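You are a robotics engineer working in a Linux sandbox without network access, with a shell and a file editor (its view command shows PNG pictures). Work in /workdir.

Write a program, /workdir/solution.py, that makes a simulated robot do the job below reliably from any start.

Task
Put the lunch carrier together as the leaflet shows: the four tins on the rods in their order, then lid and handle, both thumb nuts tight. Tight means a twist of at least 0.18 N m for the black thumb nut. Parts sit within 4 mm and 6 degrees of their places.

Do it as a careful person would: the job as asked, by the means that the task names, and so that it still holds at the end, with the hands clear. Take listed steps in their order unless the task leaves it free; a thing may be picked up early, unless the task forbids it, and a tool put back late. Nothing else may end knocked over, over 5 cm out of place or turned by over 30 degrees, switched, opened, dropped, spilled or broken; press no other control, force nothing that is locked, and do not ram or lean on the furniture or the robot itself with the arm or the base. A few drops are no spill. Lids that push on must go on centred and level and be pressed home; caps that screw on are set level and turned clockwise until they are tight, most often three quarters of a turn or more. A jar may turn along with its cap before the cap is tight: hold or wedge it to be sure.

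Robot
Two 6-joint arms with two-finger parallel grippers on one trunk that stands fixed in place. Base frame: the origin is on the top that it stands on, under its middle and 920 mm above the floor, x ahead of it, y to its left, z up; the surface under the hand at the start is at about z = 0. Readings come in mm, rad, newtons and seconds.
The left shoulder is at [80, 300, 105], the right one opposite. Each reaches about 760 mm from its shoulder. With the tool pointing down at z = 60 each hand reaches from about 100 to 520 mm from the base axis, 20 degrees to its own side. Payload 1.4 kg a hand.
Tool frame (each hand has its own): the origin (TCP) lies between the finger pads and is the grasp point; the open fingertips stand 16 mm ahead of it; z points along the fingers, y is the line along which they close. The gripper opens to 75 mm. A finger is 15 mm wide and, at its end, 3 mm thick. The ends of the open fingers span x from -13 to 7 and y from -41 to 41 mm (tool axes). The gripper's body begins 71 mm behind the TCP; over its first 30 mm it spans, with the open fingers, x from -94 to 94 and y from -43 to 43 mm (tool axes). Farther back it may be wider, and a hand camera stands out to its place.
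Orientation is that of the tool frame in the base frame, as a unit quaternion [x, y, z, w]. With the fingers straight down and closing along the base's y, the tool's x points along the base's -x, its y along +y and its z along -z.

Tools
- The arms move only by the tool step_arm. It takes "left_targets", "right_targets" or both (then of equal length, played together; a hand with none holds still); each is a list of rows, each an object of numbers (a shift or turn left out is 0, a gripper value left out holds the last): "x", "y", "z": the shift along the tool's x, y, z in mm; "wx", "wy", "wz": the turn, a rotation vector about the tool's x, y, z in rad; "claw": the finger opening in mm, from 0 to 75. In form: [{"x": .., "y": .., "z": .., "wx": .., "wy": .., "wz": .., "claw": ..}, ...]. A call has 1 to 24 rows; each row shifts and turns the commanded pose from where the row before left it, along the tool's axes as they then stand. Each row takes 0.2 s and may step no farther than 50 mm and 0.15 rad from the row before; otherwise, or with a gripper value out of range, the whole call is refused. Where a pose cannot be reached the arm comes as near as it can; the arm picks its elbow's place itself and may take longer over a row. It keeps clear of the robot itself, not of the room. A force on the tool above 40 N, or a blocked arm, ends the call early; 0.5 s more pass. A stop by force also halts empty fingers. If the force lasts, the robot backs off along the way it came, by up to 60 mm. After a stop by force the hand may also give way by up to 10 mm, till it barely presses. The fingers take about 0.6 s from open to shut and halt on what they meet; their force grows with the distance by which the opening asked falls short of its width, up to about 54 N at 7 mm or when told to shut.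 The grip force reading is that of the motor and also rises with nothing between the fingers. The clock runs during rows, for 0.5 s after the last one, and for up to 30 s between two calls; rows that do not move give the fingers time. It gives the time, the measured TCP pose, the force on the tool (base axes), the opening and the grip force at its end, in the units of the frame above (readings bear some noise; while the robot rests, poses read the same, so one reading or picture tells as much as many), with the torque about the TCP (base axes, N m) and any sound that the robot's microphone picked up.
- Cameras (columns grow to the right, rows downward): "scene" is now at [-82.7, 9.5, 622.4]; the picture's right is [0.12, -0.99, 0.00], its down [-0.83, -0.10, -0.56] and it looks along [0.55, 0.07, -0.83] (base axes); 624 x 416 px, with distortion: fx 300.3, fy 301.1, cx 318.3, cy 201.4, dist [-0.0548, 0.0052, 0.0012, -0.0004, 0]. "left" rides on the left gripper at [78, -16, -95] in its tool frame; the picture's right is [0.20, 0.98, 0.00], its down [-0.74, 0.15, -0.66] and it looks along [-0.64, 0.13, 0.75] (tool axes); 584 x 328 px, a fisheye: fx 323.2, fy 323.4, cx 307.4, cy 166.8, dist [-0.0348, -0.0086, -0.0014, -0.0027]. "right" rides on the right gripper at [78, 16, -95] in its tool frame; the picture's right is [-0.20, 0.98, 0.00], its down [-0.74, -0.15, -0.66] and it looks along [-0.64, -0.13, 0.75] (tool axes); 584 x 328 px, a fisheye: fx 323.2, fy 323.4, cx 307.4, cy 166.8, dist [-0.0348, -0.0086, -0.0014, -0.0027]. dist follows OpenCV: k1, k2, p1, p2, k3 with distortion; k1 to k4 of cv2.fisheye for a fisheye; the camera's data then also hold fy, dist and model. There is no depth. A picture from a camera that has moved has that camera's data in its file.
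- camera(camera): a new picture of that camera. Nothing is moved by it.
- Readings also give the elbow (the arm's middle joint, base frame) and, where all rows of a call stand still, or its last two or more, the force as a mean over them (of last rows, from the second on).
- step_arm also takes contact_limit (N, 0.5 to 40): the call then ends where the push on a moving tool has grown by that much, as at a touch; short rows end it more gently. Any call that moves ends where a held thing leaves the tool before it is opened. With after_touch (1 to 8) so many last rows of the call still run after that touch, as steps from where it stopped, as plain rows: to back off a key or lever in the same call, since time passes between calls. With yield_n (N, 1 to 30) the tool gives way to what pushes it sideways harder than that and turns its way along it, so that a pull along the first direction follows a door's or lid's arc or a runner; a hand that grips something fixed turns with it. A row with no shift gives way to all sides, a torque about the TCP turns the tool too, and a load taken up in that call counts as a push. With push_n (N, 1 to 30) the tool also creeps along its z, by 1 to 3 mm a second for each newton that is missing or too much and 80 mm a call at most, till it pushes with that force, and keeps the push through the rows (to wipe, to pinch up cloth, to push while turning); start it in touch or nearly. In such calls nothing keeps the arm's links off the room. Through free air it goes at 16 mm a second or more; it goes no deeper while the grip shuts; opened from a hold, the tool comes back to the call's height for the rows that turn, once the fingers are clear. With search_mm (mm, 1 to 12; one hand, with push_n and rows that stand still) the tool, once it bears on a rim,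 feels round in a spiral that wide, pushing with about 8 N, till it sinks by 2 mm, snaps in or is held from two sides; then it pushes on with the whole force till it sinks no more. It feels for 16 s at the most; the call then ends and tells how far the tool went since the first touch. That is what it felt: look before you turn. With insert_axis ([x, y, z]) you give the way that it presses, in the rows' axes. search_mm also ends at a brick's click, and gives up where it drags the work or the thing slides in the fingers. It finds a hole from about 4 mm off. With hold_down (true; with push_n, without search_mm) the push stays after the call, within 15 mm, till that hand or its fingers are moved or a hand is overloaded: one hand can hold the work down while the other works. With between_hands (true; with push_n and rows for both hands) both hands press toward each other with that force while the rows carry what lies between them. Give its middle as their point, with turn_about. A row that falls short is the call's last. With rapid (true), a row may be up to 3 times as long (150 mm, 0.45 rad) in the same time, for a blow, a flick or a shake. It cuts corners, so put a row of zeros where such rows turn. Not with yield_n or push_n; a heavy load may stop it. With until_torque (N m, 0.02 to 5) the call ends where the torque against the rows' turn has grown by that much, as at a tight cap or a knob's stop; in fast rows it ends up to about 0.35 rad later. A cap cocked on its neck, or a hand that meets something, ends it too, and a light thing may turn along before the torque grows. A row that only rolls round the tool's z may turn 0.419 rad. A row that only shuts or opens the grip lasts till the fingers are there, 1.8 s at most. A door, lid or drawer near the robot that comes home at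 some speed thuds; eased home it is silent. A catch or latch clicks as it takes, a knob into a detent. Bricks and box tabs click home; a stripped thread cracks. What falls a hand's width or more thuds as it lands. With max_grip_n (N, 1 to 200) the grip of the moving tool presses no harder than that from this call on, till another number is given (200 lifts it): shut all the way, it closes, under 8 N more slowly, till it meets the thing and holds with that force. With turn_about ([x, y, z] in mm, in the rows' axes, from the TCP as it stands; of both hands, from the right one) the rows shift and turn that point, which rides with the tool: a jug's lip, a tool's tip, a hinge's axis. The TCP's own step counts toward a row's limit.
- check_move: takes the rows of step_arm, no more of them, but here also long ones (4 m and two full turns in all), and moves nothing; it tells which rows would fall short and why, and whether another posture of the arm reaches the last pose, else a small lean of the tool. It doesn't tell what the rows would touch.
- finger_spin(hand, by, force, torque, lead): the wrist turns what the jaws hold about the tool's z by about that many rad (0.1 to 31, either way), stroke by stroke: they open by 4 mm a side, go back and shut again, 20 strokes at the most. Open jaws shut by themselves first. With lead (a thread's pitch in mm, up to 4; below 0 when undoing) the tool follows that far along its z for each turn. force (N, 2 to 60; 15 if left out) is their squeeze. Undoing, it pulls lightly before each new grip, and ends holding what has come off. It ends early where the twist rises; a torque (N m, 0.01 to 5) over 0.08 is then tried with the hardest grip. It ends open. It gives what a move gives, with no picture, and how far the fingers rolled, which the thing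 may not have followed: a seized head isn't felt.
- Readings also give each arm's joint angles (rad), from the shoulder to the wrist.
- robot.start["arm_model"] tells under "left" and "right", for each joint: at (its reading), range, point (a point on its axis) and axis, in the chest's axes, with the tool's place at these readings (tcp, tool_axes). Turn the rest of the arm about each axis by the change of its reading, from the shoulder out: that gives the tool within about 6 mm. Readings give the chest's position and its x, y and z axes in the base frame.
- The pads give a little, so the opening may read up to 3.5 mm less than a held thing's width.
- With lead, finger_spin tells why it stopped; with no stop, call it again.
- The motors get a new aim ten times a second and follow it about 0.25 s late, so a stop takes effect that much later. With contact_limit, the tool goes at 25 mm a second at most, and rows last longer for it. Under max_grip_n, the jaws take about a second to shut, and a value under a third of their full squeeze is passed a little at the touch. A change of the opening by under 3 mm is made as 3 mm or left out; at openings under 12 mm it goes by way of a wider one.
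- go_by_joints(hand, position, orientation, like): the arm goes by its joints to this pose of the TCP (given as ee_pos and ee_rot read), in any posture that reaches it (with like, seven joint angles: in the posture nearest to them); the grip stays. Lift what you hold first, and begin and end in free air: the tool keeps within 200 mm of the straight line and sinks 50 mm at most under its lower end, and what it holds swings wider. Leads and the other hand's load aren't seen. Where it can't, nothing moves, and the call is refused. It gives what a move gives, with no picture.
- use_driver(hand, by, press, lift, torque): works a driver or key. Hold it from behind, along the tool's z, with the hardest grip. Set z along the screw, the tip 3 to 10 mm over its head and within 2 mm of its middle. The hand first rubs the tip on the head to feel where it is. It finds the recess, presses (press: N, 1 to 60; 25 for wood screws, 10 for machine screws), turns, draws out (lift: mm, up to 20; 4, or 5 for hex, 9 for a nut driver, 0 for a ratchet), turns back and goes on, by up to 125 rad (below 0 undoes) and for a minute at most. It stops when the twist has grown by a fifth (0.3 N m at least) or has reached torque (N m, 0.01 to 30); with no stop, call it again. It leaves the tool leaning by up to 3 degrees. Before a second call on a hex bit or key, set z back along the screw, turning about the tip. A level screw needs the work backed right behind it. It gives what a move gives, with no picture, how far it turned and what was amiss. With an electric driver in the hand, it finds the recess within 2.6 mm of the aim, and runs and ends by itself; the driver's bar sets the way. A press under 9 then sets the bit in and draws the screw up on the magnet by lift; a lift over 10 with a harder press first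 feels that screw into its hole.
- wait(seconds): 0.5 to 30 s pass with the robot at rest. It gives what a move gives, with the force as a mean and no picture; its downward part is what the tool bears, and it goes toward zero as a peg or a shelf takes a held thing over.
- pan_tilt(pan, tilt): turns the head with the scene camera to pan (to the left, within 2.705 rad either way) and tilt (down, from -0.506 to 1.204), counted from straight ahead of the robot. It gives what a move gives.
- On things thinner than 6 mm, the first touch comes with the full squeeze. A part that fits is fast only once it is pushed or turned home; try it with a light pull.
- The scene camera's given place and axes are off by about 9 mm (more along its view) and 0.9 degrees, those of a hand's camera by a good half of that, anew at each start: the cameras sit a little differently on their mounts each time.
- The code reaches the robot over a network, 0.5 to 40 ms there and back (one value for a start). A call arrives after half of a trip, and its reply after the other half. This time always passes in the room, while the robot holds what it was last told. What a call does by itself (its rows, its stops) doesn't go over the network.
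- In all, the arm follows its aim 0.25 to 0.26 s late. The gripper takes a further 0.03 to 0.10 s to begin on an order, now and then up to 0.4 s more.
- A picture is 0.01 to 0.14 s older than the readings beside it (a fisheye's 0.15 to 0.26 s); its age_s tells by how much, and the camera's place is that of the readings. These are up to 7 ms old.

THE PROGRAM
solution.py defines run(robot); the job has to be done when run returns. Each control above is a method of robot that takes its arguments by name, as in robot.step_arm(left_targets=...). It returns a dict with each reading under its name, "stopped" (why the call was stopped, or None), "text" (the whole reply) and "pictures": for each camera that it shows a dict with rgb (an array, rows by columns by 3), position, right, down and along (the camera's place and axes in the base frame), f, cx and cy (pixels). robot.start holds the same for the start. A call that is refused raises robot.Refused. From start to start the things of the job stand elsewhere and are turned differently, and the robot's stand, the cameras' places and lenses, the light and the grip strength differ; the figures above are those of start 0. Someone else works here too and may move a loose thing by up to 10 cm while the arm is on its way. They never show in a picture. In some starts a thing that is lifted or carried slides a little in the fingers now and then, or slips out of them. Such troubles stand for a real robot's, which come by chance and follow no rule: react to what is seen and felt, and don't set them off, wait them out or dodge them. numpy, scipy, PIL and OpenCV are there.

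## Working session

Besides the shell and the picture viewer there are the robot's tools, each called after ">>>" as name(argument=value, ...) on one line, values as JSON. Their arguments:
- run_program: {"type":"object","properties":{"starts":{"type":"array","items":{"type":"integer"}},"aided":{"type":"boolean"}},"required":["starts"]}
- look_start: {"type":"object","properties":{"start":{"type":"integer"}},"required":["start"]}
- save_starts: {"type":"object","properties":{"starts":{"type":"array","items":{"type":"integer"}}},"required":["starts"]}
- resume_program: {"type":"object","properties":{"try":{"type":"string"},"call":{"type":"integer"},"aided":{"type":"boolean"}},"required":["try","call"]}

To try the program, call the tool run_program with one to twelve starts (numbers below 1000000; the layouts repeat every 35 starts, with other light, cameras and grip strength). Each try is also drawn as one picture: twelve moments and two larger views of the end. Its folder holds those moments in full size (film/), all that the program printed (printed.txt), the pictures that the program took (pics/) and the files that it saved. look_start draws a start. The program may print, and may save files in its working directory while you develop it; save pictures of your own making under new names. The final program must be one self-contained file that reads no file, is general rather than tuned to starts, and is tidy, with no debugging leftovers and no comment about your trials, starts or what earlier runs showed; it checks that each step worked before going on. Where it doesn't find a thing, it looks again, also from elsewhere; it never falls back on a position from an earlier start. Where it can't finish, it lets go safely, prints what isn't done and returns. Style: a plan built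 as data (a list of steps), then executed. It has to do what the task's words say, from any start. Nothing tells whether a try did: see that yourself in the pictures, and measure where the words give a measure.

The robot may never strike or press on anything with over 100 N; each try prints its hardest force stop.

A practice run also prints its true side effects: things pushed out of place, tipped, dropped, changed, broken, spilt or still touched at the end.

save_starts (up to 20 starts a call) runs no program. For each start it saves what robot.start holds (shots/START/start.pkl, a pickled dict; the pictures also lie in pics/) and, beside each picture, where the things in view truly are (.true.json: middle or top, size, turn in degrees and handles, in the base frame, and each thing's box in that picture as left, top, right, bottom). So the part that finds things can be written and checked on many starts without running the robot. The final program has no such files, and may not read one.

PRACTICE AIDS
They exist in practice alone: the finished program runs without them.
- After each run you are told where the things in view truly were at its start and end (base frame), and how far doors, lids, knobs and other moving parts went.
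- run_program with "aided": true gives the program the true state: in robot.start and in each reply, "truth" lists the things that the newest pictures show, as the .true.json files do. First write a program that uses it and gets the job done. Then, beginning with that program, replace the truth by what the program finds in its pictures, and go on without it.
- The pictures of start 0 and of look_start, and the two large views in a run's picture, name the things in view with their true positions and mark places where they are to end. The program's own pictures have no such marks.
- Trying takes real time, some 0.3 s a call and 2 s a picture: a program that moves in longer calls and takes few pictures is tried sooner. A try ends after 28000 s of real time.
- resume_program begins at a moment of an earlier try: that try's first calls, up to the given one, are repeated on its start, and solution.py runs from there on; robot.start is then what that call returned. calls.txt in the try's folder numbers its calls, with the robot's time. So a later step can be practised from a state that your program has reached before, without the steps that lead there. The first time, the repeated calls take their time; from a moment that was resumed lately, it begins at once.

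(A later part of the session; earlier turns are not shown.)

```bash
cd /workdir; cat src/70_room.py src/80_cell.py
```

```text
# ---------------------------------------------------------------- room to move

def row_of_balls(start, end, radius):
    count = 1 + math.ceil(norm(np.subtract(end, start)) / (1.3 * radius))
    return np.c_[np.linspace(start, end, count), np.full(count, radius)]


# Balls (x, y, z, radius) that fill a finger and the rest of the hand (tool axes), and the links (their own axes).
FINGER_BALLS = np.vstack([row_of_balls((back, y, z), (front, y, z), radius) for z, back, front, y, radius in (
    (13.5, -5, 4, 1.5, 2.7), (7, -10, 4, 2, 3.2), (-1, -17, 3.5, 2.5, 3.8), (-10, -24, 3, 3.5, 4.8),
    (-20, -31, 2, 5.5, 6.8), (-31, -42, 0, 8, 9), (-45, -61, -3, 11, 12))])
HAND_BALLS = np.vstack([row_of_balls((-78, y, -70), (-8, y, -70), 20) for y in (-28, 0, 28)]
                       + [row_of_balls((-44, 0, -110), (-44, 0, -180), 34), row_of_balls((20, 0, -100), (55, 0, -100), 20),
                          row_of_balls((80, -14, -99), (80, 14, -99), 20)])
LINK_BALLS = {1: row_of_balls((0, 0, 0), (0, 0, UPPER_ARM), 55), 2: row_of_balls((40, 0, 50), FOREARM, 48),
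              4: row_of_balls((-40, 0, 0), (-70, 0, 0), 38)}
FIXTURES = [Thing(name, Shape(NO_EDGES, NO_EDGES, solids), place) for name, solids, place in (
    ("head's post", [drum(25, 0, 700), drum(48, 0, 12)], shift(-30)),
    ("left base", [drum(62, 0, 150), block((-45, 45), (-105, 105), (0, 8))], shift(60, 300)),
    ("right base", [drum(62, 0, 150), block((-45, 45), (-105, 105), (0, 8))], shift(60, -300)),
    ("back of the table", [Solid([(x, y, z) for x, z in ((550, 0), (615, 280), (900, 280), (900, 0)) for y in (-900, 250)]),
                           block((635, 900), (250, 900), (0, 280))], shift()),
    ("ends of the table", [block((0, 900), (-900, -630), (0, 150)), block((0, 900), (860, 1100), (0, 280))], shift()))]
UNSEEN = Thing("things not seen yet", Shape(NO_EDGES, NO_EDGES, [block((170, 700), (-900, 900), (0, 240))]), shift())
PLENTY = 40.
JOINT_REACH = np.array([450., 400, 300, 250, 180, 100])    # about how far the hand goes, mm per rad


def balls_of(arm, angles, opening):
    """Middles and radii of the balls that fill the arm, the hand's first."""
    fingers = FINGER_BALLS + [0, opening / 2, 0, 0]
    hand, links = np.vstack([fingers, fingers * [1, -1, 1, 1], HAND_BALLS]), arm.links(angles)
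    middles = [carry(links[..., 5, :, :] @ shift(*WRIST_TO_TCP), hand[:, :3])]
    middles += [carry(links[..., link, :, :], balls[:, :3]) for link, balls in LINK_BALLS.items()]
    return np.concatenate(middles, -2), np.concatenate([hand[:, 3]] + [balls[:, 3] for balls in LINK_BALLS.values()])


def gaps_to(things, middles, radii):
    """For each set of balls its gap to each thing, up to PLENTY."""
    gaps = np.full((len(middles), len(things)), PLENTY)
    for k, thing in enumerate(things):
        local = carry(inverse(thing.pose), middles)
        near = (local[..., 2] - radii < thing.shape.height + PLENTY) & (
            norm(local[..., :2]) - radii < thing.shape.radius + PLENTY)
        (sets, balls), local = np.nonzero(near), local[near]
        for solid in thing.shape.solids:
            np.minimum.at(gaps[:, k], sets, solid.distance(local, radii[balls] + PLENTY) - radii[balls])
    return gaps


def gap_between(middles, radii, others, other_radii):
    return (norm(middles[..., :, None, :] - others[..., None, :, :]) - radii[:, None] - other_radii).min((-1, -2))


@dataclass
class Room:
    """What one arm has to keep clear of, with this opening and this load (points in the tool's axes)."""
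    arm: Arm
    opening: float
    things: list
    load: np.ndarray = field(default_factory=lambda: np.zeros((0, 3)))
    other_arm: tuple = None

    def gaps(self, angles):
        middles, radii = balls_of(self.arm, angles, self.opening)
        hand = 2 * len(FINGER_BALLS) + len(HAND_BALLS)
        upper_arm = slice(hand, hand + len(LINK_BALLS[1]))
        coarse = slice(2 * len(FINGER_BALLS), hand)
        gaps = [gap_between(middles[:, coarse], radii[coarse], middles[:, upper_arm], radii[upper_arm])]
        middles = np.concatenate([middles, carry(self.arm.tool(angles), self.load)], 1)
        radii = np.r_[radii, np.full(len(self.load), 3.)]
        if self.other_arm:
            gaps.append(gap_between(middles[:, ::2], radii[::2] + 12, *self.other_arm))
        moving = np.delete(np.arange(len(radii)), range(hand, hand + 2))
        middles, radii = middles[:, moving], radii[moving]
        gaps.append((middles[..., 2] - radii).min(1))
        return np.minimum(np.c_[np.transpose(gaps), gaps_to(self.things + FIXTURES, middles, radii)], PLENTY)

    def cost(self, tools, least=2.):
        """For poses of the tool (..., steps, 4, 4): how cramped the worst step is; infinite if one won't do."""
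        angles = self.arm.solve(tools)
        room = self.arm.room(angles).min(-1) / DEG
        cost, fine = np.full(room.shape, np.inf), room > 2.5
        if fine.any():
            gaps = self.gaps(angles[fine].reshape(-1, 6)).reshape(fine.sum(), angles.shape[-2], -1).min(1)
            cramped = np.sum(np.maximum(25 - gaps, 0) ** 2, 1) + 4 * np.maximum(10 - room[fine], 0) ** 2
            cost[fine] = np.where(gaps.min(1) > least, cramped, np.inf)
        return cost

    def between(self, start, goal):
        """Joint angles along the way; a load keeps its tilt."""
        count = 2 + int(np.abs(goal - start) @ JOINT_REACH / 10)
        angles = np.linspace(start, goal, count)
        if len(self.load):
            tools = self.arm.tool(angles)
            ups = Rotation.from_matrix(tools[:, :3, :3]).inv().apply([0, 0, 1])
            wanted = unit(np.linspace(ups[0], ups[-1], count))
            tools[:, :3, :3] = tools[:, :3, :3] @ Rotation.from_rotvec(np.cross(wanted, ups)).as_matrix()
            angles = self.arm.solve(tools)
        return angles

    def route(self, start, goal, chance):
        """A clear way between two sets of joint angles, found by growing trees from both; and its margin."""
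        ends = np.array([start, goal])
        end_places, end_gaps = self.arm.tool(ends)[:, :3, 3], self.gaps(ends)
        least_room = min(DEG, self.arm.room(ends).min() - 0.2 * DEG)

        def clear_part(first, second):
            way = self.between(first, second)
            reached = np.argmin(np.r_[self.arm.room(way) >= least_room, False])
            for at in range(0, reached, 24):
                piece = way[at:min(at + 24, reached)]
                travelled = norm(self.arm.tool(piece)[:, None, :3, 3] - end_places)
                fine = (self.gaps(piece) >= np.minimum(margin, (end_gaps - 2 + 0.15 * travelled[..., None]).min(1))).all(1)
                if not fine.all():
                    return way[:int(0.8 * (at + fine.argmin()))], False
            return (way, True) if reached == len(way) else (way[:int(0.8 * reached)], False)

        def shortened(way):
            for share in chance.uniform(-0.2, 1.2, (25, 2)):
                first, last = np.sort(np.clip(share, 0, 1) * (len(way) - 1)).astype(int)
                short, whole = clear_part(way[first], way[last])
                if whole and len(short) < last - first:
                    way = np.vstack([way[:first], short, way[last + 1:]])
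            return way

        for margin, count in ((24, 150), (17, 300), (11, 500), (6, 500)):
            way, whole = clear_part(start, goal)
            if whole:
                return way, margin
            trees = [start[None]], [goal[None]]
            for k, target in enumerate(self.stops(start, goal, count, chance)):
                halves = {}
                for end in (k % 2, 1 - k % 2):
                    branch = min(trees[end], key=lambda grown: norm((grown[-1] - target) * JOINT_REACH))
                    way, whole = clear_part(branch[-1], target)
                    if whole or len(way) > 4:
                        branch = np.vstack([branch, way])
                        trees[end].append(branch)
                    halves[end], target = branch, branch[-1]
                if whole:
                    return shortened(np.vstack([halves[0], halves[1][::-1]])), margin
        raise Trouble("no clear way for the %s arm" % self.arm.name)

    def stops(self, start, goal, count, chance):
        """Joint angles drawn at random, mostly higher and nearer to the shoulder than the straight way."""
        share, boldness = np.clip(chance.uniform(-0.4, 1.4, (12 * count, 1)), 0, 1), chance.random((12 * count, 1))
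        angles = start + share * (goal - start) + boldness * chance.normal([0, -.5, 0, 0, 0, 0], 0.5, (len(share), 6))
        if len(self.load):
            tools = turn(Z, chance.normal(0, boldness[:, 0])) @ self.arm.tool(np.where(share < 0.5, start, goal))
            tools[:, :3, 3] = self.arm.tool(angles)[:, :3, 3]
            angles = self.arm.solve(tools)
        angles = angles[self.arm.room(angles) > 2 * DEG]
        return angles[self.arm.tool(angles)[:, 2, 3] > 60][:count]


# ---------------------------------------------------------------- moving

STICKING = np.array([.05, .12, .05, .6, .6, .62]) * DEG          # how far a moving joint trails its aim
TIN_SAG = np.array([0, .0016, .0018, .018, .019, .025]) * DEG    # how far a tin bends each joint, per mm of lever
QUICK, LADEN, GENTLE = 32., 16., 5.                              # mm a row
NARROW = 20.


class Hand(Arm):
    """An arm with its latest readings, what it was last told, and what it holds."""

    def __init__(self, name, reply):
        super().__init__(name)
        self.hear(reply)
        self.aim = self.wanted = self.now
        self.heading, self.claw = np.zeros(6), min(self.opening, 75.)
        self.held, self.grip, self.taken_from, self.last_shot = None, None, None, None

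    def hear(self, reply):
        self.now, self.opening = self.reading(reply), reply[self.name + "_opening"]
        self.twist = reply[self.name + "_torque"][2]    # counterclockwise, on the tool

    def where(self):
        return self.tool(self.true(self.now))

    def meant(self):
        return self.tool(self.true(self.wanted))

    def miss(self, goal):
        """How far from where the goal has them the held thing's holes are, or else the fingertips."""
        marks = carry(inverse(self.grip), self.held.shape.holes) if self.held else [[0, 0, 10]]
        return carry(self.where(), marks) - carry(goal, marks)

    def told(self, read):
        """The pose of the tool as the robot reckons it."""
        return self.base @ inverse(self.shoulder()) @ self.tool(read)

    def lead(self, read):
        """How far the aim has to be ahead of the joints, for their friction and for the load."""
        lead = STICKING * self.heading
        if self.held and self.held.shape is TIN:
            lead = lead + TIN_SAG * self.jacobian(read, carry(self.tool(read) @ inverse(self.grip), [[0, 0, 22]])[0])[5]
        return lead

    def learn(self, share):
        """The robot's aim drifts from call to call: put this share of the present miss down to that."""
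        self.aim = self.aim - share * (self.wanted - self.now)

    def rows_along(self, reads, pace):
        """Rows for step_arm along these read angles, with a soft start and end."""
        reads = np.vstack([self.wanted, reads])
        tools = self.tool(reads)
        turns = Rotation.from_matrix(tools[1:, :3, :3] @ tools[:-1, :3, :3].transpose(0, 2, 1)).magnitude()
        way = np.r_[0, np.cumsum(np.maximum(norm(np.diff(tools[:, :3, 3], axis=0)), 340 * turns) + 1e-9)]
        speeds = np.ones(math.ceil(way[-1] / pace + 0.9))
        speeds[[0, -1]] = 0.5
        rows = []
        for mark in way[-1] * np.cumsum(speeds) / speeds.sum():
            wanted = np.array([np.interp(mark, way, joint) for joint in reads.T])
            self.heading = np.where(np.abs(wanted - self.wanted) > 0.04 * DEG, np.sign(wanted - self.wanted), self.heading)
            aim = np.clip(wanted + self.lead(wanted), JOINT_LOW, JOINT_HIGH)
            step = step_between(np.eye(4), inverse(self.told(self.aim)) @ self.told(aim))
            rows.append(dict(zip(("wx", "wy", "wz", "x", "y", "z"), step.tolist())))
            self.aim, self.wanted = aim, wanted
        return rows


class Cell:
    """The robot, and what is known of the things before it."""

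    def __init__(self, robot):
        self.robot, self.chance = robot, np.random.default_rng(0)
        self.hands = [Hand(name, robot.start) for name in ("left", "right")]
        self.things, self.frame = [UNSEEN], None
        self.seats = {}    # the parts that are on the rods: their poses in the frame's axes

    def other(self, hand):
        return self.hands[hand is self.hands[0]]

    def named(self, name):
        return next(thing for thing in self.things if thing.name == name)

    def follow_frame(self):
        for part, seat in self.seats.items():
            part.pose = self.frame.pose @ seat

    def call(self, rows, **options):
        """One call of step_arm, with rows for one hand or both: {hand: rows}."""
        reply = self.robot.step_arm(**{hand.name + "_targets": own for hand, own in rows.items()}, **options)
        for hand in self.hands:
            hand.hear(reply)
            if hand.held:
                hand.held.pose = hand.where() @ inverse(hand.grip)
        return reply

    def drive(self, ways, pace, still=1, **options):
        """Follow true angles, {hand: angles}; returns why the robot stopped early, if it did."""
        rows = {hand: hand.rows_along(hand.read(angles), pace) for hand, angles in ways.items()}
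        count = max(map(len, rows.values())) + still
        for hand, own in rows.items():
            own[0]["claw"] = float(hand.claw)
            own += [{"x": 0.}] * (count - len(own))
        for at in range(0, count, 24):
            reply = self.call({hand: own[at:at + 24] for hand, own in rows.items()}, **options)
            stopped = reply["stopped"] or ("out of reach" if "out of reach" in reply["text"] else None)
            if stopped:
                for hand in ways:
                    hand.aim, hand.wanted, hand.heading = hand.now, hand.now, np.zeros(6)
                return stopped
        return None

    def slide(self, hand, goal, pace, **options):
        """Move the tool straight to a pose."""
        start = hand.meant()
        step = step_between(start, goal)
        count = 2 + int(norm(step * [25, 25, 25, .1, .1, .1]))
        angles = hand.solve(np.array([nudged(start, share * step) for share in np.linspace(0, 1, count)]))
        if hand.room(angles[1:]).min() < min(0, hand.room(angles[0])) - 0.3 * DEG:
            raise Trouble("the %s arm can't reach there" % hand.name)
        return self.drive({hand: angles}, pace, **options)

    def settle(self, hand, goal, within, rounds=10):
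        """Come to rest at a pose in free air; returns whether that worked."""
        for _ in range(rounds):
            if self.slide(hand, goal, GENTLE):
                return False
            if norm(hand.miss(goal) * [1, 1, 0.5]).max() < within:
                return True
            hand.learn(0.7)
            behind = hand.wanted - hand.now
            hand.heading = np.where(np.abs(behind) > 0.15 * DEG, np.sign(behind), hand.heading)
        return False

    def set_claw(self, hands, opening, **options):
        for hand in hands:
            hand.claw = opening
        self.call({hand: [{"claw": float(opening)}, {"x": 0.}] for hand in hands}, **options)

    def room(self, hand):
        load = carry(inverse(hand.grip), hand.held.shape.points) if hand.held else np.zeros((0, 3))
        other = self.other(hand)
        return Room(hand, max(hand.claw, hand.opening), [thing for thing in self.things if thing is not hand.held], load,
                    balls_of(other, other.true(other.now), other.opening))

    def travel(self, hand, goal):
        """Bring the arm to these true angles by a clear way."""
        way, margin = self.room(hand).route(hand.true(hand.wanted), goal, self.chance)
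        stopped = self.drive({hand: way}, min(LADEN if hand.held else QUICK, 1.5 * margin), still=3)
        if stopped:
            raise Trouble("the %s arm stopped on its way: %s" % (hand.name, stopped))
        hand.learn(0.4)

    def snap(self, hand):
        picture = self.robot.camera(camera=hand.name)["pictures"][hand.name]
        hand.last_shot = Shot(hand, {each: (each.now, each.opening) for each in self.hands}, picture)
        return hand.last_shot
```

```bash
cd /workdir; cat src/82_look.py src/85_grips.py
```

```text
# ---------------------------------------------------------------- looking around

# The right arm's joints, in degrees, for pictures of its half of the table from well above all that stands there.
SURVEY = np.array([
    [-21, -18, 95, 79, 42, 47], [-8, -6, 87, 55, -16, 108], [2, 3, 81, 68, 34, 107], [19, 5, 89, 22, 32, 106],
    [26, -18, 110, 25, 38, 106], [37, 7, 64, 79, 16, 41], [55, -11, 83, 77, 16, 49], [57, -9, 95, 79, -51, -108],
    [-29, -2, 84, 74, -25, -105], [-31, 7, 67, 73, 16, 49], [-31, 4, 80, 68, 41, 108], [-56, 15, 65, 68, 28, 103],
    [-60, -1, 86, 79, 48, 100], [-57, -10, 86, 71, 25, 43]]) * DEG
PARKED = np.array([-50, -25, 88, 72, 0, 0]) * DEG
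PARTS = [("blue tin", TIN), ("white tin", TIN), ("red tin", TIN), ("green tin", TIN), ("lid", LID), ("frame", FRAME),
         ("handle", HANDLE), ("first nut", NUT), ("second nut", NUT)]


def mirrored(hand, angles):
    return hand.true(angles * [hand.side, 1, 1, 1, hand.side, hand.side])


def park(cell, hand):
    if norm(hand.true(hand.wanted) - mirrored(hand, PARKED)) > 0.1:
        cell.travel(hand, mirrored(hand, PARKED))


def rise(cell):
    """Take both hands straight up out of whatever stands around them, leaning only as the wrists need."""
    for hand in cell.hands:
        x, y, z = hand.where()[:3, 3]
        outward = math.atan2(y - hand.base[1, 3], x - hand.base[0, 3])
        heights = np.linspace(z, 310, 20)[1:]
        tools = shift(x, y, heights) @ leaning(outward, np.interp(heights, [140, 180, 220, 310], [2, 9, 22, 42]) * DEG)
        stopped = cell.drive({hand: hand.solve(tools)}, LADEN)
        if stopped:
            raise Trouble("the %s hand could not rise: %s" % (hand.name, stopped))
        hand.claw = NARROW


def survey_shots(cell, scatter):
    """Pictures of the whole table; scatter (rad) makes the views differ from earlier ones."""
    shots = []
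    for hand in cell.hands:
        if hand.held:
            continue
        hand.claw = NARROW
        for angles in SURVEY:
            tries = np.array([mirrored(hand, angles + cell.chance.normal(0, scatter + 0.005 * k, 6)) for k in range(30)])
            fine = np.isfinite(cell.room(hand).cost(hand.tool(tries)[:, None], least=18))
            if fine.any():
                cell.travel(hand, tries[fine.argmax()])
                shots.append(cell.snap(hand))
        park(cell, hand)
    return shots


def survey(cell):
    """Calibrate the arms, and find the parts and the trays."""
    rise(cell)
    for attempt in range(3):
        shots = survey_shots(cell, 0.05 * attempt)
        calibration = Calibration(cell.hands, shots)
        rims = tin_rims(shots)
        calibration.anchor({rim: standing_spread(8) for rim in rims}, rims)
        plan, known, missing = GroundPlan(shots, WORK_AREA), [], []
        for name, shape in PARTS + [("tray", TRAY)] * 2:
            thing = Thing(name, shape, np.eye(4))
            found = identify(plan, thing, [0 if shape in (FRAME, TRAY) else TRAY_FLOOR], known)
            (known if found else missing).append(thing)
        if not missing:
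            calibration.anchor({thing: standing_spread(2) for thing in known}, known)
            for thing in known:
                thing.pose = levelled(thing.pose)
            cell.things = known
            cell.frame = cell.named("frame")
            return
    raise Trouble("not found: " + ", ".join(thing.name for thing in missing))


def stands_there(shots, thing, things):
    """Whether the pictures show the thing about where it is thought to be; if so its pose is put right."""
    before, shots = thing.pose, best_shots(shots, thing, things, 8)
    if shots:
        best_fit(shots, {thing: standing_spread(3, 1)}, things)
    if not (shots and recognised(thing)):
        thing.pose = before
        return False
    thing.pose = levelled(thing.pose)
    return True


def look_again(cell):
    """Look over the whole table, and search for all that is not where it was."""
    for attempt in range(3):
        shots = survey_shots(cell, 0.05 * attempt)
        top = max([cell.frame, *cell.seats], key=lambda part: (part.shape is not NUT, part.pose[2, 3]))
        loose = [thing for thing in cell.things if thing is top or (thing is not cell.frame and thing not in cell.seats)]
        lost = [thing for thing in loose if not stands_there(shots, thing, cell.things)]
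        plan, known = GroundPlan(shots, WORK_AREA), [thing for thing in loose if thing not in lost]
        for thing in list(lost):
            if identify(plan, thing, [thing.pose[2, 3]] if thing is top else [TRAY_FLOOR, 0], known):
                lost.remove(thing)
                known.append(thing)
        if top is not cell.frame:
            seen = top.pose @ inverse(cell.seats[top])
            cell.frame.pose = standing(*seen[:2, 3], cell.frame.pose[2, 3], yaw_of(cell.frame.pose)
                                       + wrapped(yaw_of(seen) - yaw_of(cell.frame.pose), math.pi))
        cell.follow_frame()
        lost = [thing.name for thing in lost if thing.shape is not TRAY]
        if not lost:
            return
    raise Trouble("not found: " + ", ".join(lost))


def stations(cell, hand, targets, focus, count):
    """True angles from which the hand's camera sees much of the targets' ends around the focus, from several sides."""
    tries, draw, hand.claw = 9000, cell.chance.uniform, NARROW
    outward = math.atan2(*(focus - hand.base[:3, 3])[1::-1])
    tools = leaning(outward + draw(-1.3, 1.3, tries), draw(0.1, 1.3, tries)) @ turn(Z, draw(-2, 2, tries))
    cameras = tools @ hand.camera_on_tool()
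    rays = unit(np.c_[draw(-0.5, 0.5, tries), draw(-0.3, 0.1, tries), np.ones(tries)])
    rays = (cameras[:, :3, :3] @ rays[..., None])[..., 0]
    tools[:, :3, 3] = focus - draw(150, 270, (tries, 1)) * rays - cameras[:, :3, 3]
    tools = tools[(hand.room(hand.solve(tools)) > 4 * DEG) & (rays[:, 2] < 0.1)][:1200]
    tools = tools[np.isfinite(cell.room(hand).cost(tools[:, None], least=24))][:100]
    if not len(tools):
        raise Trouble("the %s hand finds no place to look from" % hand.name)
    shot, worth, cameras = copy.copy(hand.last_shot), np.zeros(len(tools)), tools @ hand.camera_on_tool()
    shot.postures = {each: (each.now, each.opening) for each in cell.hands}
    things = [thing for thing in cell.things if thing.shape is not TRAY and norm(thing.pose[:2, 3] - focus[:2]) < 100]
    for k, shot.pose in enumerate(cameras):
        for thing in targets:
            index, points = seen_edges(shot, thing, things)[:2]
            weight = (index >= len(thing.shape.body)) * np.exp(-(norm(points - focus) / 130) ** 4)
            weight *= 200 / norm(points - shot.pose[:3, 3])
            worth[k] += sum(math.sqrt(weight[side * thing.shape.edges[index, 0] > 0].sum()) for side in (1, -1))
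    ways, chosen = unit(focus - cameras[:, :3, 3]), []
    for _ in range(count):
        chosen.append(worth.argmax())
        worth *= 1 - 0.9 * np.maximum(dot(ways, ways[chosen[-1]]), 0) ** 4
    return list(hand.solve(tools[chosen]))


def views_from(cell, hand, places):
    """A picture from each of the places, beginning with the nearest."""
    shots, left = [], list(places)
    while left:
        left.sort(key=lambda place: -norm(place - hand.true(hand.wanted)))
        place = left.pop()
        if norm(place - hand.true(hand.wanted)) > 0.01:
            cell.travel(hand, place)
        shots.append(cell.snap(hand))
    return shots


# ---------------------------------------------------------------- choosing grips and places

@dataclass
class Grips:
    """Poses of the tool in a thing's own axes, the opening to come with, and what it reads when the thing is held."""
    poses: np.ndarray
    opening: float
    width: tuple


def rim_grips():
    lug, side, ahead, tilt = combinations([0, math.pi], [1, -1], np.arange(35, 146, 10) * DEG, np.array([33, 40, 47]) * DEG)
    return turn(Z, lug - side * ahead) @ shift(59.2, 0, 39.5 + 16 * np.cos(tilt) + 6 * np.sin(tilt)) @ leaning(side * math.pi / 2, tilt)


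def knob_grips(height):
    azimuth, tilt = combinations(np.arange(0, 360, 15) * DEG, np.array([28, 34, 40, 46]) * DEG)
    return shift(z=height) @ leaning(azimuth, tilt) @ shift(z=-9)


def bar_grips():
    end, around, along = combinations([0, math.pi], np.arange(-50, 51, 10) * DEG, np.arange(0, 51, 10) * DEG)
    return turn(Z, end) @ shift(z=53.3) @ turn(X, around) @ leaning(0, along) @ shift(z=-4)


def rod_grips():
    rod, height, azimuth, tilt = combinations([0, math.pi], [80, 105], np.arange(60, 301, 15) * DEG, np.array([72, 84]) * DEG)
    return turn(Z, rod) @ shift(ROD_X, 0, height) @ leaning(azimuth, tilt) @ shift(z=-3)


GRIPS = {FRAME: Grips(rod_grips(), 44, (1.2, 9)), TIN: Grips(rim_grips(), 22, (1.2, 8)), LID: Grips(knob_grips(26.5), 40, (15, 24)),
         HANDLE: Grips(bar_grips(), 40, (14, 23)), NUT: Grips(knob_grips(13.5), 44, (21, 30))}
STAND_OFF, LIFT, FULL_GRIP = 55., 45., 200
DETOUR = 400.    # what it costs to put a thing down on the way


def grip_steps(tools, lift):
    """The tool at a grip, on its way there along the fingers, and above it."""
    return np.stack([tools @ shift(z=-back) for back in (0, STAND_OFF / 2, STAND_OFF)]
                    + [shift(z=up) @ tools for up in np.linspace(0, lift, 2 + int(lift // 35))[1:]], -3)


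def grip_cost(cell, hand, thing, poses, grips, lift=LIFT):
    """[pose, grip]: how awkward it is for the hand to take or leave the thing there."""
    room = Room(hand, GRIPS[thing.shape].opening, [other for other in cell.things if other is not thing])
    tools = poses[:, None] @ grips
    return room.cost(grip_steps(tools, lift)) + (np.arccos(np.clip(-tools[..., 2, 2], -1, 1)) / DEG - 30) ** 2 / 4


def clearances(cell, thing, poses):
    """For each pose the gap from the thing's outline to all else, the trays' floors left aside."""
    others = [Thing("rim", Shape(NO_EDGES, NO_EDGES, TRAY.solids[1:]), other.pose) if other.shape is TRAY else other
              for other in cell.things if other is not thing]
    outline = thing.shape.edges[::6, :3] * [1, 1, 0] + [0, 0, 3]
    return gaps_to(others + FIXTURES, carry(poses, outline), np.zeros(len(outline))).min(1)


def over_tray(cell, poses):
    return np.any([tray.shape.solids[0].distance(carry(inverse(tray.pose), poses[:, :3, 3] * [1, 1, 0]), 1) < 1
                   for tray in cell.things if tray.shape is TRAY], 0)


def free_places(cell, thing):
    """Poses in which the thing can stand for a while: on the table or on a tray's floor, clear of all else."""
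    x, y, yaw = combinations(np.arange(130, 480, 25), np.arange(-200, 620, 25), np.arange(0, 180, 22.5) * DEG)
    poses = standing(x, y, 0, yaw)
    poses[over_tray(cell, poses), 2, 3] = TRAY_FLOOR
    apart = np.min([norm(poses[:, :2, 3] - other.pose[:2, 3]) for other in cell.things
                    if other is not thing and other.shape is not TRAY], 0)
    poses = poses[(clearances(cell, thing, poses) > 14) & (apart > 70)]
    poses = poses[cell.chance.permutation(len(poses))[:120]]
    return np.concatenate([poses, poses @ turn(Z, math.pi)])


def next_move(cell, thing, goal_costs):
    """How to bring the thing nearer to its goal: (hand, grip, where to put it down or None for the goal itself).

    goal_costs holds for each hand and grip how awkward the goal is to reach so."""
    grips, moves = GRIPS[thing.shape].poses, []
    here = {hand: grip_cost(cell, hand, thing, thing.pose[None], grips)[0] for hand in cell.hands}
    for hand in cell.hands:
        costs = here[hand] + goal_costs[hand]
        moves.append((costs.min(), hand, grips[costs.argmin()], None))
    least = min(costs.min() for costs in here.values()) + min(costs.min() for costs in goal_costs.values())
    if min(move[0] for move in moves) > least + DETOUR:
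        places = free_places(cell, thing)

        def by_way_of_places(hand, costs):
            best = np.argsort(costs)[:np.clip(np.sum(costs < costs.min() + DETOUR), 1, 14)]
            total = grip_cost(cell, hand, thing, places, grips[best]) + costs[best]
            return total.min(1), best[total.argmin(1)]

        onward = np.min([by_way_of_places(hand, goal_costs[hand])[0] for hand in cell.hands], 0)
        for hand in cell.hands:
            costs, chosen = by_way_of_places(hand, here[hand])
            best = np.argmin(costs + onward)
            moves.append((costs[best] + onward[best] + DETOUR, hand, grips[chosen[best]], places[best]))
    cost, *move = min(moves, key=lambda move: move[0])
    if not np.isfinite(cost):
        raise Trouble("no way to bring the %s to its place" % thing.name)
    return move
```

```bash
cd /workdir; cat src/88_skills.py src/90_nuts.py
```

```text
# ---------------------------------------------------------------- taking and leaving things

def look_closely(cell, hand, thing, shots):
    """One more picture of a standing thing; its pose is then as this hand's newest picture has it."""
    shots.append(cell.snap(hand))
    before = shots[-1].pose
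    best_fit(shots, {thing: np.r_[[0.3 * DEG] * 2, 0.06, 5, 5, 1.5]}, cell.things)
    thing.pose = before @ inverse(shots[-1].pose) @ thing.pose
    return thing.support[thing.shape is FRAME] > 0.4


def check_hold(hand):
    low, high = GRIPS[hand.held.shape].width
    if not low < hand.opening < high:
        name, hand.held = hand.held.name, None
        raise Trouble("the fingers don't hold the %s" % name)


def approach(cell, hand, thing, grip):
    """Bring the open fingers around the thing, looking at it on the way."""
    hand.claw, shots = GRIPS[thing.shape].opening, []
    cell.travel(hand, hand.solve(thing.pose @ grip @ shift(z=-STAND_OFF)))
    for back, within in ((STAND_OFF / 2, 2), (0, 1.2)):
        if not look_closely(cell, hand, thing, shots):
            raise Trouble("the %s is not where it was" % thing.name)
        goal = thing.pose @ grip @ shift(z=-back)
        if cell.slide(hand, goal, GENTLE, contact_limit=20) or norm(hand.miss(goal)) > 7:
            raise Trouble("the hand met something on its way to the %s" % thing.name)
        hand.learn(0.7)
        cell.settle(hand, goal, within, rounds=4)


def take(cell, hand, thing, grip):
    park(cell, cell.other(hand))
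    approach(cell, hand, thing, grip)
    cell.set_claw([hand], 0, max_grip_n=FULL_GRIP)
    hand.held, hand.grip, hand.taken_from = thing, inverse(thing.pose) @ hand.where(), thing.pose
    check_hold(hand)
    hand.wanted = hand.now


def pick(cell, hand, thing, grip):
    take(cell, hand, thing, grip)
    cell.slide(hand, shift(z=LIFT) @ hand.meant(), 8)
    check_hold(hand)
    hand.learn(0.7)


def ease(cell, hand):
    """Take the strain off the arm: aim for where it is."""
    hand.held, hand.wanted, hand.heading = None, hand.now, np.zeros(6)
    cell.slide(hand, hand.where(), GENTLE, still=0)


def let_go(cell, hand, check=True):
    """Open the fingers, draw back along them, and see that the thing has stayed."""
    thing, shots = hand.held, []
    ease(cell, hand)
    cell.set_claw([hand], GRIPS[thing.shape].opening)
    thing.pose, start = levelled(thing.pose), hand.meant()
    for back in (STAND_OFF / 2, STAND_OFF):
        cell.slide(hand, start @ shift(z=-back), 8, still=2)
        hand.learn(0.7)
        stays = not check or look_closely(cell, hand, thing, shots)
    if not stays:
        raise Trouble("the %s is not where it was put" % thing.name)


def set_down(cell, hand, pose):
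    """Lower the held thing from just above a pose till it stands, and leave it there."""
    thing = hand.held
    for depth in (2, 6, 10, 14):
        cell.slide(hand, shift(z=-depth) @ pose @ hand.grip, GENTLE)
        check_hold(hand)
        if hand.miss(hand.meant())[:, 2].mean() > 3.5:
            break
    if abs(thing.pose[2, 3] - pose[2, 3]) > 9:
        raise Trouble("the %s doesn't come to stand" % thing.name)
    thing.pose = standing(*thing.pose[:2, 3], pose[2, 3], yaw_of(thing.pose))
    let_go(cell, hand)


def put_aside(cell, hand, place):
    above = shift(z=LIFT) @ place @ hand.grip
    cell.travel(hand, hand.solve(above))
    check_hold(hand)
    cell.settle(hand, shift(z=10 - LIFT) @ above, 2, rounds=4)
    set_down(cell, hand, place)


def fetch(cell, thing, goal_costs):
    """Get the thing into a hand, in a grip that suits its goal; returns that hand."""
    for _ in range(4):
        hand, grip, place = next_move(cell, thing, goal_costs)
        pick(cell, hand, thing, grip)
        if place is None:
            return hand
        put_aside(cell, hand, place)
    raise Trouble("no grip on the %s that suits its place" % thing.name)


# ---------------------------------------------------------------- the frame

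AZIMUTHS = np.arange(-180, 180, 5) * DEG
HANDLE_SEAT = 208.5


def widest_window(fine):
    """The highest azimuth and the width of the longest stretch of AZIMUTHS that is fine."""
    edges = np.flatnonzero(np.diff(np.r_[0, fine, 0])).reshape(-1, 2)
    first, end = max(edges, key=lambda pair: pair[1] - pair[0], default=(0, 0))
    return AZIMUTHS[end - 1], (end - 1 - first) * 5 * DEG


def on_rod(stand, hand, height, azimuth=0.):
    """The pose of a nut at this height on the rod at the hand's side, with the frame at this stand."""
    rod = -hand.side * np.sign(stand[1, 0]) * ROD_X
    return shift(*carry(stand, [[rod, 0, height]])[0]) @ turn(Z, azimuth)


def nut_room(cell, stand):
    """With the frame at this stand, how far each hand will be able to turn a nut that it brings; the less of the two."""
    handle, widths = Thing("handle", HANDLE, stand @ shift(z=HANDLE_SEAT)), []
    for hand in cell.hands:
        tools = on_rod(stand, hand, ROD_TOP, AZIMUTHS) @ knob_grips(13.5)[3]
        widths.append(widest_window(np.isfinite(Room(hand, GRIPS[NUT].opening, [handle]).cost(grip_steps(tools, 15), 4)))[1])
    return min(*widths, 60 * DEG)


def best_stand(cell):
    """The free pose near the frame's own that leaves the most room for the nuts, and that room."""
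    x, y, yaw = combinations(np.arange(290, 400, 20), np.arange(-150, 151, 15) + cell.frame.pose[1, 3], np.array([90, 98]) * DEG)
    stands = standing(x, y, 0, yaw)
    gaps = clearances(cell, cell.frame, stands) * ~over_tray(cell, stands)
    free = np.flatnonzero(gaps >= min(22, gaps.max() - 4))
    rooms = np.array([nut_room(cell, stands[k]) for k in free])
    best = np.argmax(rooms / DEG + 0.2 * gaps[free] - 0.03 * norm(stands[free, :2, 3] - [345, 0]))
    return stands[free[best]], rooms[best]


def set_up_frame(cell):
    """Slide the frame round by one of its rods, till each hand can get at the top of one."""
    frame, grips = cell.frame, GRIPS[FRAME].poses
    for attempt in range(4):
        stand, room = best_stand(cell)
        if nut_room(cell, frame.pose) > max(min(room - 7 * DEG, 42 * DEG) - 5 * DEG * attempt, 17 * DEG):
            return
        angle, offset = wrapped(yaw_of(stand) - yaw_of(frame.pose), math.pi), (stand - frame.pose)[:2, 3]
        moves, shares = [], np.linspace(0, 1, 7)
        for whole in (angle, angle - math.pi * np.sign(angle), angle / 2):
            way = shift(*np.outer(offset, shares)) @ frame.pose @ turn(Z, whole * shares)
            pulled = norm(((way[-1] - way[0]) @ grips)[:, :2, 3])
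            for hand in cell.hands:
                costs = grip_cost(cell, hand, frame, way, grips, 1).max(0) - 2 * pulled + 600 * abs(whole - angle)
                moves.append((costs.min(), hand, grips[costs.argmin()], way))
        cost, hand, grip, way = min(moves, key=lambda move: move[0])
        if not np.isfinite(cost):
            break
        take(cell, hand, frame, grip)
        stopped = cell.drive({hand: hand.solve(way @ inverse(way[0]) @ hand.meant())}, 10, still=2)
        if stopped:
            raise Trouble("the frame doesn't slide: " + stopped)
        let_go(cell, hand, check=False)
        look_again(cell)
    raise Trouble("the frame can't be stood so that both rods are in reach")


# ---------------------------------------------------------------- putting parts on the rods

CLEAR_ABOVE = ROD_TOP + 13


def gauge(cell, hand, places):
    """Find the held part and the rods in the same pictures, by both hands."""
    part, frame = hand.held, cell.frame
    shots = views_from(cell, cell.other(hand), places) + [cell.snap(hand)]
    check_hold(hand)
    best_fit(shots, {part: np.r_[[3 * DEG] * 3, 4, 4, 4], frame: standing_spread(3, 1)}, cell.things)
    cell.follow_frame()
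    if min(part.support[0], frame.support[1]) < 0.4:
        raise Trouble("the %s and the rods are not where they should be" % part.name)
    hand.grip = inverse(part.pose) @ hand.where()


def slip_over_tips(cell, hand, seat, places):
    """One try at getting the holes over the rods' tips; if it fails the part is back above them."""
    part = hand.held
    depth = min(14., ROD_TOP - part.shape.holes[0, 2] - seat[2, 3] - 3)

    def at(gap):
        return cell.frame.pose @ shift(z=ROD_TOP + gap - part.shape.holes[0, 2] - seat[2, 3]) @ seat @ hand.grip

    cell.settle(hand, at(7), 1.2)
    gauge(cell, hand, places)
    cell.settle(hand, at(4), 0.9, rounds=14)
    for gap in np.linspace(-3, -depth, 3):
        if cell.slide(hand, at(gap), 3) or np.abs(hand.miss(at(gap))).max() > 4:
            break
    else:
        gauge(cell, hand, places)
        if np.abs(hand.miss(at(gap))).max() < 3.5:
            return True
    cell.slide(hand, shift(z=12 - gap) @ hand.meant(), GENTLE)
    gauge(cell, hand, places)
    return False


def put_on_rods(cell, name, height):
    part, frame = cell.named(name), cell.frame
    seats, grips, rise = shift(z=height) @ turn(Z, [0, math.pi]), GRIPS[part.shape].poses, CLEAR_ABOVE - height
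    costs = {hand: grip_cost(cell, hand, part, frame.pose @ seats, grips, rise).min(0) for hand in cell.hands}
    hand = fetch(cell, part, costs)
    seat = seats[grip_cost(cell, hand, part, frame.pose @ seats, hand.grip[None], rise).argmin()]
    above = frame.pose @ shift(z=rise) @ seat @ hand.grip
    cell.travel(hand, hand.solve(above))
    check_hold(hand)
    cell.settle(hand, above, 2.5, rounds=4)
    places = stations(cell, cell.other(hand), [part, frame], frame.pose[:3, 3] + [0, 0, CLEAR_ABOVE], 3)
    gauge(cell, hand, places)
    if not any(slip_over_tips(cell, hand, seat, places) for _ in range(4)):
        raise Trouble("the %s doesn't go onto the rods" % name)
    park(cell, cell.other(hand))
    way = part.pose[2, 3] - height - 8
    for up in np.linspace(way, 0, 2 + int(abs(way) // 50))[1:] if way > 0 else []:
        goal = frame.pose @ shift(z=up + 8) @ seat @ hand.grip
        stopped = cell.slide(hand, goal, GENTLE)
        check_hold(hand)
        if stopped or hand.miss(goal)[:, 2].max() > 7:
            raise Trouble("the %s sticks on the rods" % name)
    set_down(cell, hand, frame.pose @ seat)
    cell.seats[part] = seat


# ---------------------------------------------------------------- the thumb nuts

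PITCH, THREAD_START = 1., ROD_TOP - 3


def catch_thread(cell, hand, places, first, width):
    """One try at setting the held nut on its rod and turning it into the thread; a light pull tells."""
    def at(gap, azimuth=first):
        return on_rod(cell.frame.pose, hand, ROD_TOP + gap, azimuth) @ hand.grip

    cell.settle(hand, at(7), 1.2)
    gauge(cell, hand, places)
    cell.settle(hand, at(4), 0.8, rounds=14)
    cell.slide(hand, at(-5), 3)
    if hand.miss(at(-5))[0, 2] > 2 and norm(hand.miss(at(-5))[0, :2]) < 4:
        cell.drive({hand: hand.solve(at(-7, first - np.linspace(0, width, 12)))}, 10, still=2)
        check_hold(hand)
        pulled = shift(z=6) @ hand.where()
        cell.slide(hand, pulled, 3, still=2)
        check_hold(hand)
        if hand.miss(pulled)[0, 2] < -3:
            return True
    cell.slide(hand, shift(z=14) @ hand.meant(), GENTLE)
    cell.slide(hand, at(12), 10)
    gauge(cell, hand, places)
    return False


def start_nut(cell, side):
    """Start a nut on the rod at one side, with the hand of that side."""
    hand, grips = next(hand for hand in cell.hands if hand.name == side), GRIPS[NUT].poses
    nut = min((thing for thing in cell.things if thing.shape is NUT and thing not in cell.seats),
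              key=lambda thing: norm(thing.pose[:2, 3] - hand.base[:2, 3]))
    costs = grip_cost(cell, hand, nut, on_rod(cell.frame.pose, hand, THREAD_START)[None], grips, 18).reshape(24, -1)
    costs = np.maximum(costs, np.roll(costs, 1, 0)).min(0) - 30 * np.isfinite(costs).sum(0)
    fetch(cell, nut, {hand: np.tile(costs, 24), cell.other(hand): np.full(len(grips), np.inf)})
    hand.grip = turn(Z, -math.atan2(hand.grip[1, 2], hand.grip[0, 2])) @ hand.grip
    costs = grip_cost(cell, hand, nut, on_rod(cell.frame.pose, hand, THREAD_START, AZIMUTHS), hand.grip[None], 18)[:, 0]
    first, width = widest_window(costs < costs.min() + 400)
    if width < 14 * DEG:
        raise Trouble("no room to turn the %s" % nut.name)
    first, width = first - max(0, width - 50 * DEG) / 2, min(width, 50 * DEG)
    above = on_rod(cell.frame.pose, hand, CLEAR_ABOVE + 3, first) @ hand.grip
    cell.travel(hand, hand.solve(above))
    check_hold(hand)
    cell.settle(hand, above, 2.5, rounds=4)
    places = stations(cell, cell.other(hand), [nut, cell.frame], on_rod(cell.frame.pose, hand, ROD_TOP + 6)[:3, 3], 3)
    gauge(cell, hand, places)
    if not any(catch_thread(cell, hand, places, first, width) for _ in range(4)):
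        raise Trouble("the %s doesn't take the thread" % nut.name)
    cell.slide(hand, shift(z=-2) @ hand.where(), GENTLE)
    nut.pose = on_rod(cell.frame.pose, hand, THREAD_START)
    cell.seats[nut] = inverse(cell.frame.pose) @ nut.pose
    let_go(cell, hand)


class Turner:
    """One hand at its nut, with the lean and the range of azimuths in which it has the longest strokes."""

    def __init__(self, cell, hand, other=None):
        self.hand, place = hand, on_rod(cell.frame.pose, hand, THREAD_START)
        self.nut = min(cell.seats, key=lambda part: norm((part.pose - place)[:3, 3]))
        room = Room(hand, GRIPS[NUT].opening, [thing for thing in cell.things if thing is not self.nut],
                    other_arm=other and other.sweep())
        windows = []
        for self.tilt in np.arange(45, 86, 10) * DEG:
            grips = self.grip(AZIMUTHS)
            steps = np.stack([place @ grips, shift(z=-5 * PITCH) @ place @ grips], 1)
            windows.append((*widest_window(np.isfinite(room.cost(steps, least=3))), self.tilt))
        self.first, self.width, self.tilt = max(windows, key=lambda window: min(window[1], 110 * DEG) + 0.3 * window[2])

    def grip(self, azimuth):
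        return shift(z=15) @ leaning(azimuth, self.tilt) @ shift(z=-6)

    def way(self, start, end):
        """True angles for the stroke between two turns, counted clockwise from its beginning."""
        return self.hand.solve(shift(*self.nut.pose[:3, 3]) @ self.grip(self.first - np.linspace(start, end, 12)))

    def sweep(self):
        middles, radii = balls_of(self.hand, self.way(0, self.width)[[0, 4, 7, 11]], GRIPS[NUT].opening)
        return middles.reshape(-1, 3), np.tile(radii, 4)

    def narrow(self, width):
        self.first, self.width = self.first - (self.width - width) / 2, width

    def turned(self):
        pointing = self.hand.where()[:2, 2]
        return self.first - math.atan2(pointing[1], pointing[0])

    def centre(self):
        """The shut fingers lie on both sides of the nut, wherever it has got to."""
        tool = self.hand.where()
        across = tool[:3, 1] * [1, 1, 0]
        self.nut.pose = shift(*0.5 * dot((tool - self.nut.pose)[:3, 3], across) * across) @ self.nut.pose


def go_to_nuts(cell):
    """Bring the open fingers of each hand around its nut, ready for strokes of the same length."""
    tight, roomy = sorted((Turner(cell, hand) for hand in cell.hands), key=lambda turner: turner.width)
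    tight.narrow(min(tight.width - 5 * DEG, 100 * DEG))
    turners = [tight, Turner(cell, roomy.hand, tight)]
    width = min(turner.width for turner in turners)
    if width < 20 * DEG:
        raise Trouble("no room to turn the nuts")
    for hand in cell.hands:
        park(cell, hand)
    for turner in turners:
        turner.narrow(width)
        turner.nut.pose = shift(*turner.nut.pose[:3, 3])
        approach(cell, turner.hand, turner.nut, turner.grip(turner.first - width / 2))
    return turners


def swing(cell, turners, end, pace, **options):
    return cell.drive({turner.hand: turner.way(turner.turned(), end) for turner in turners}, pace, **options)
```

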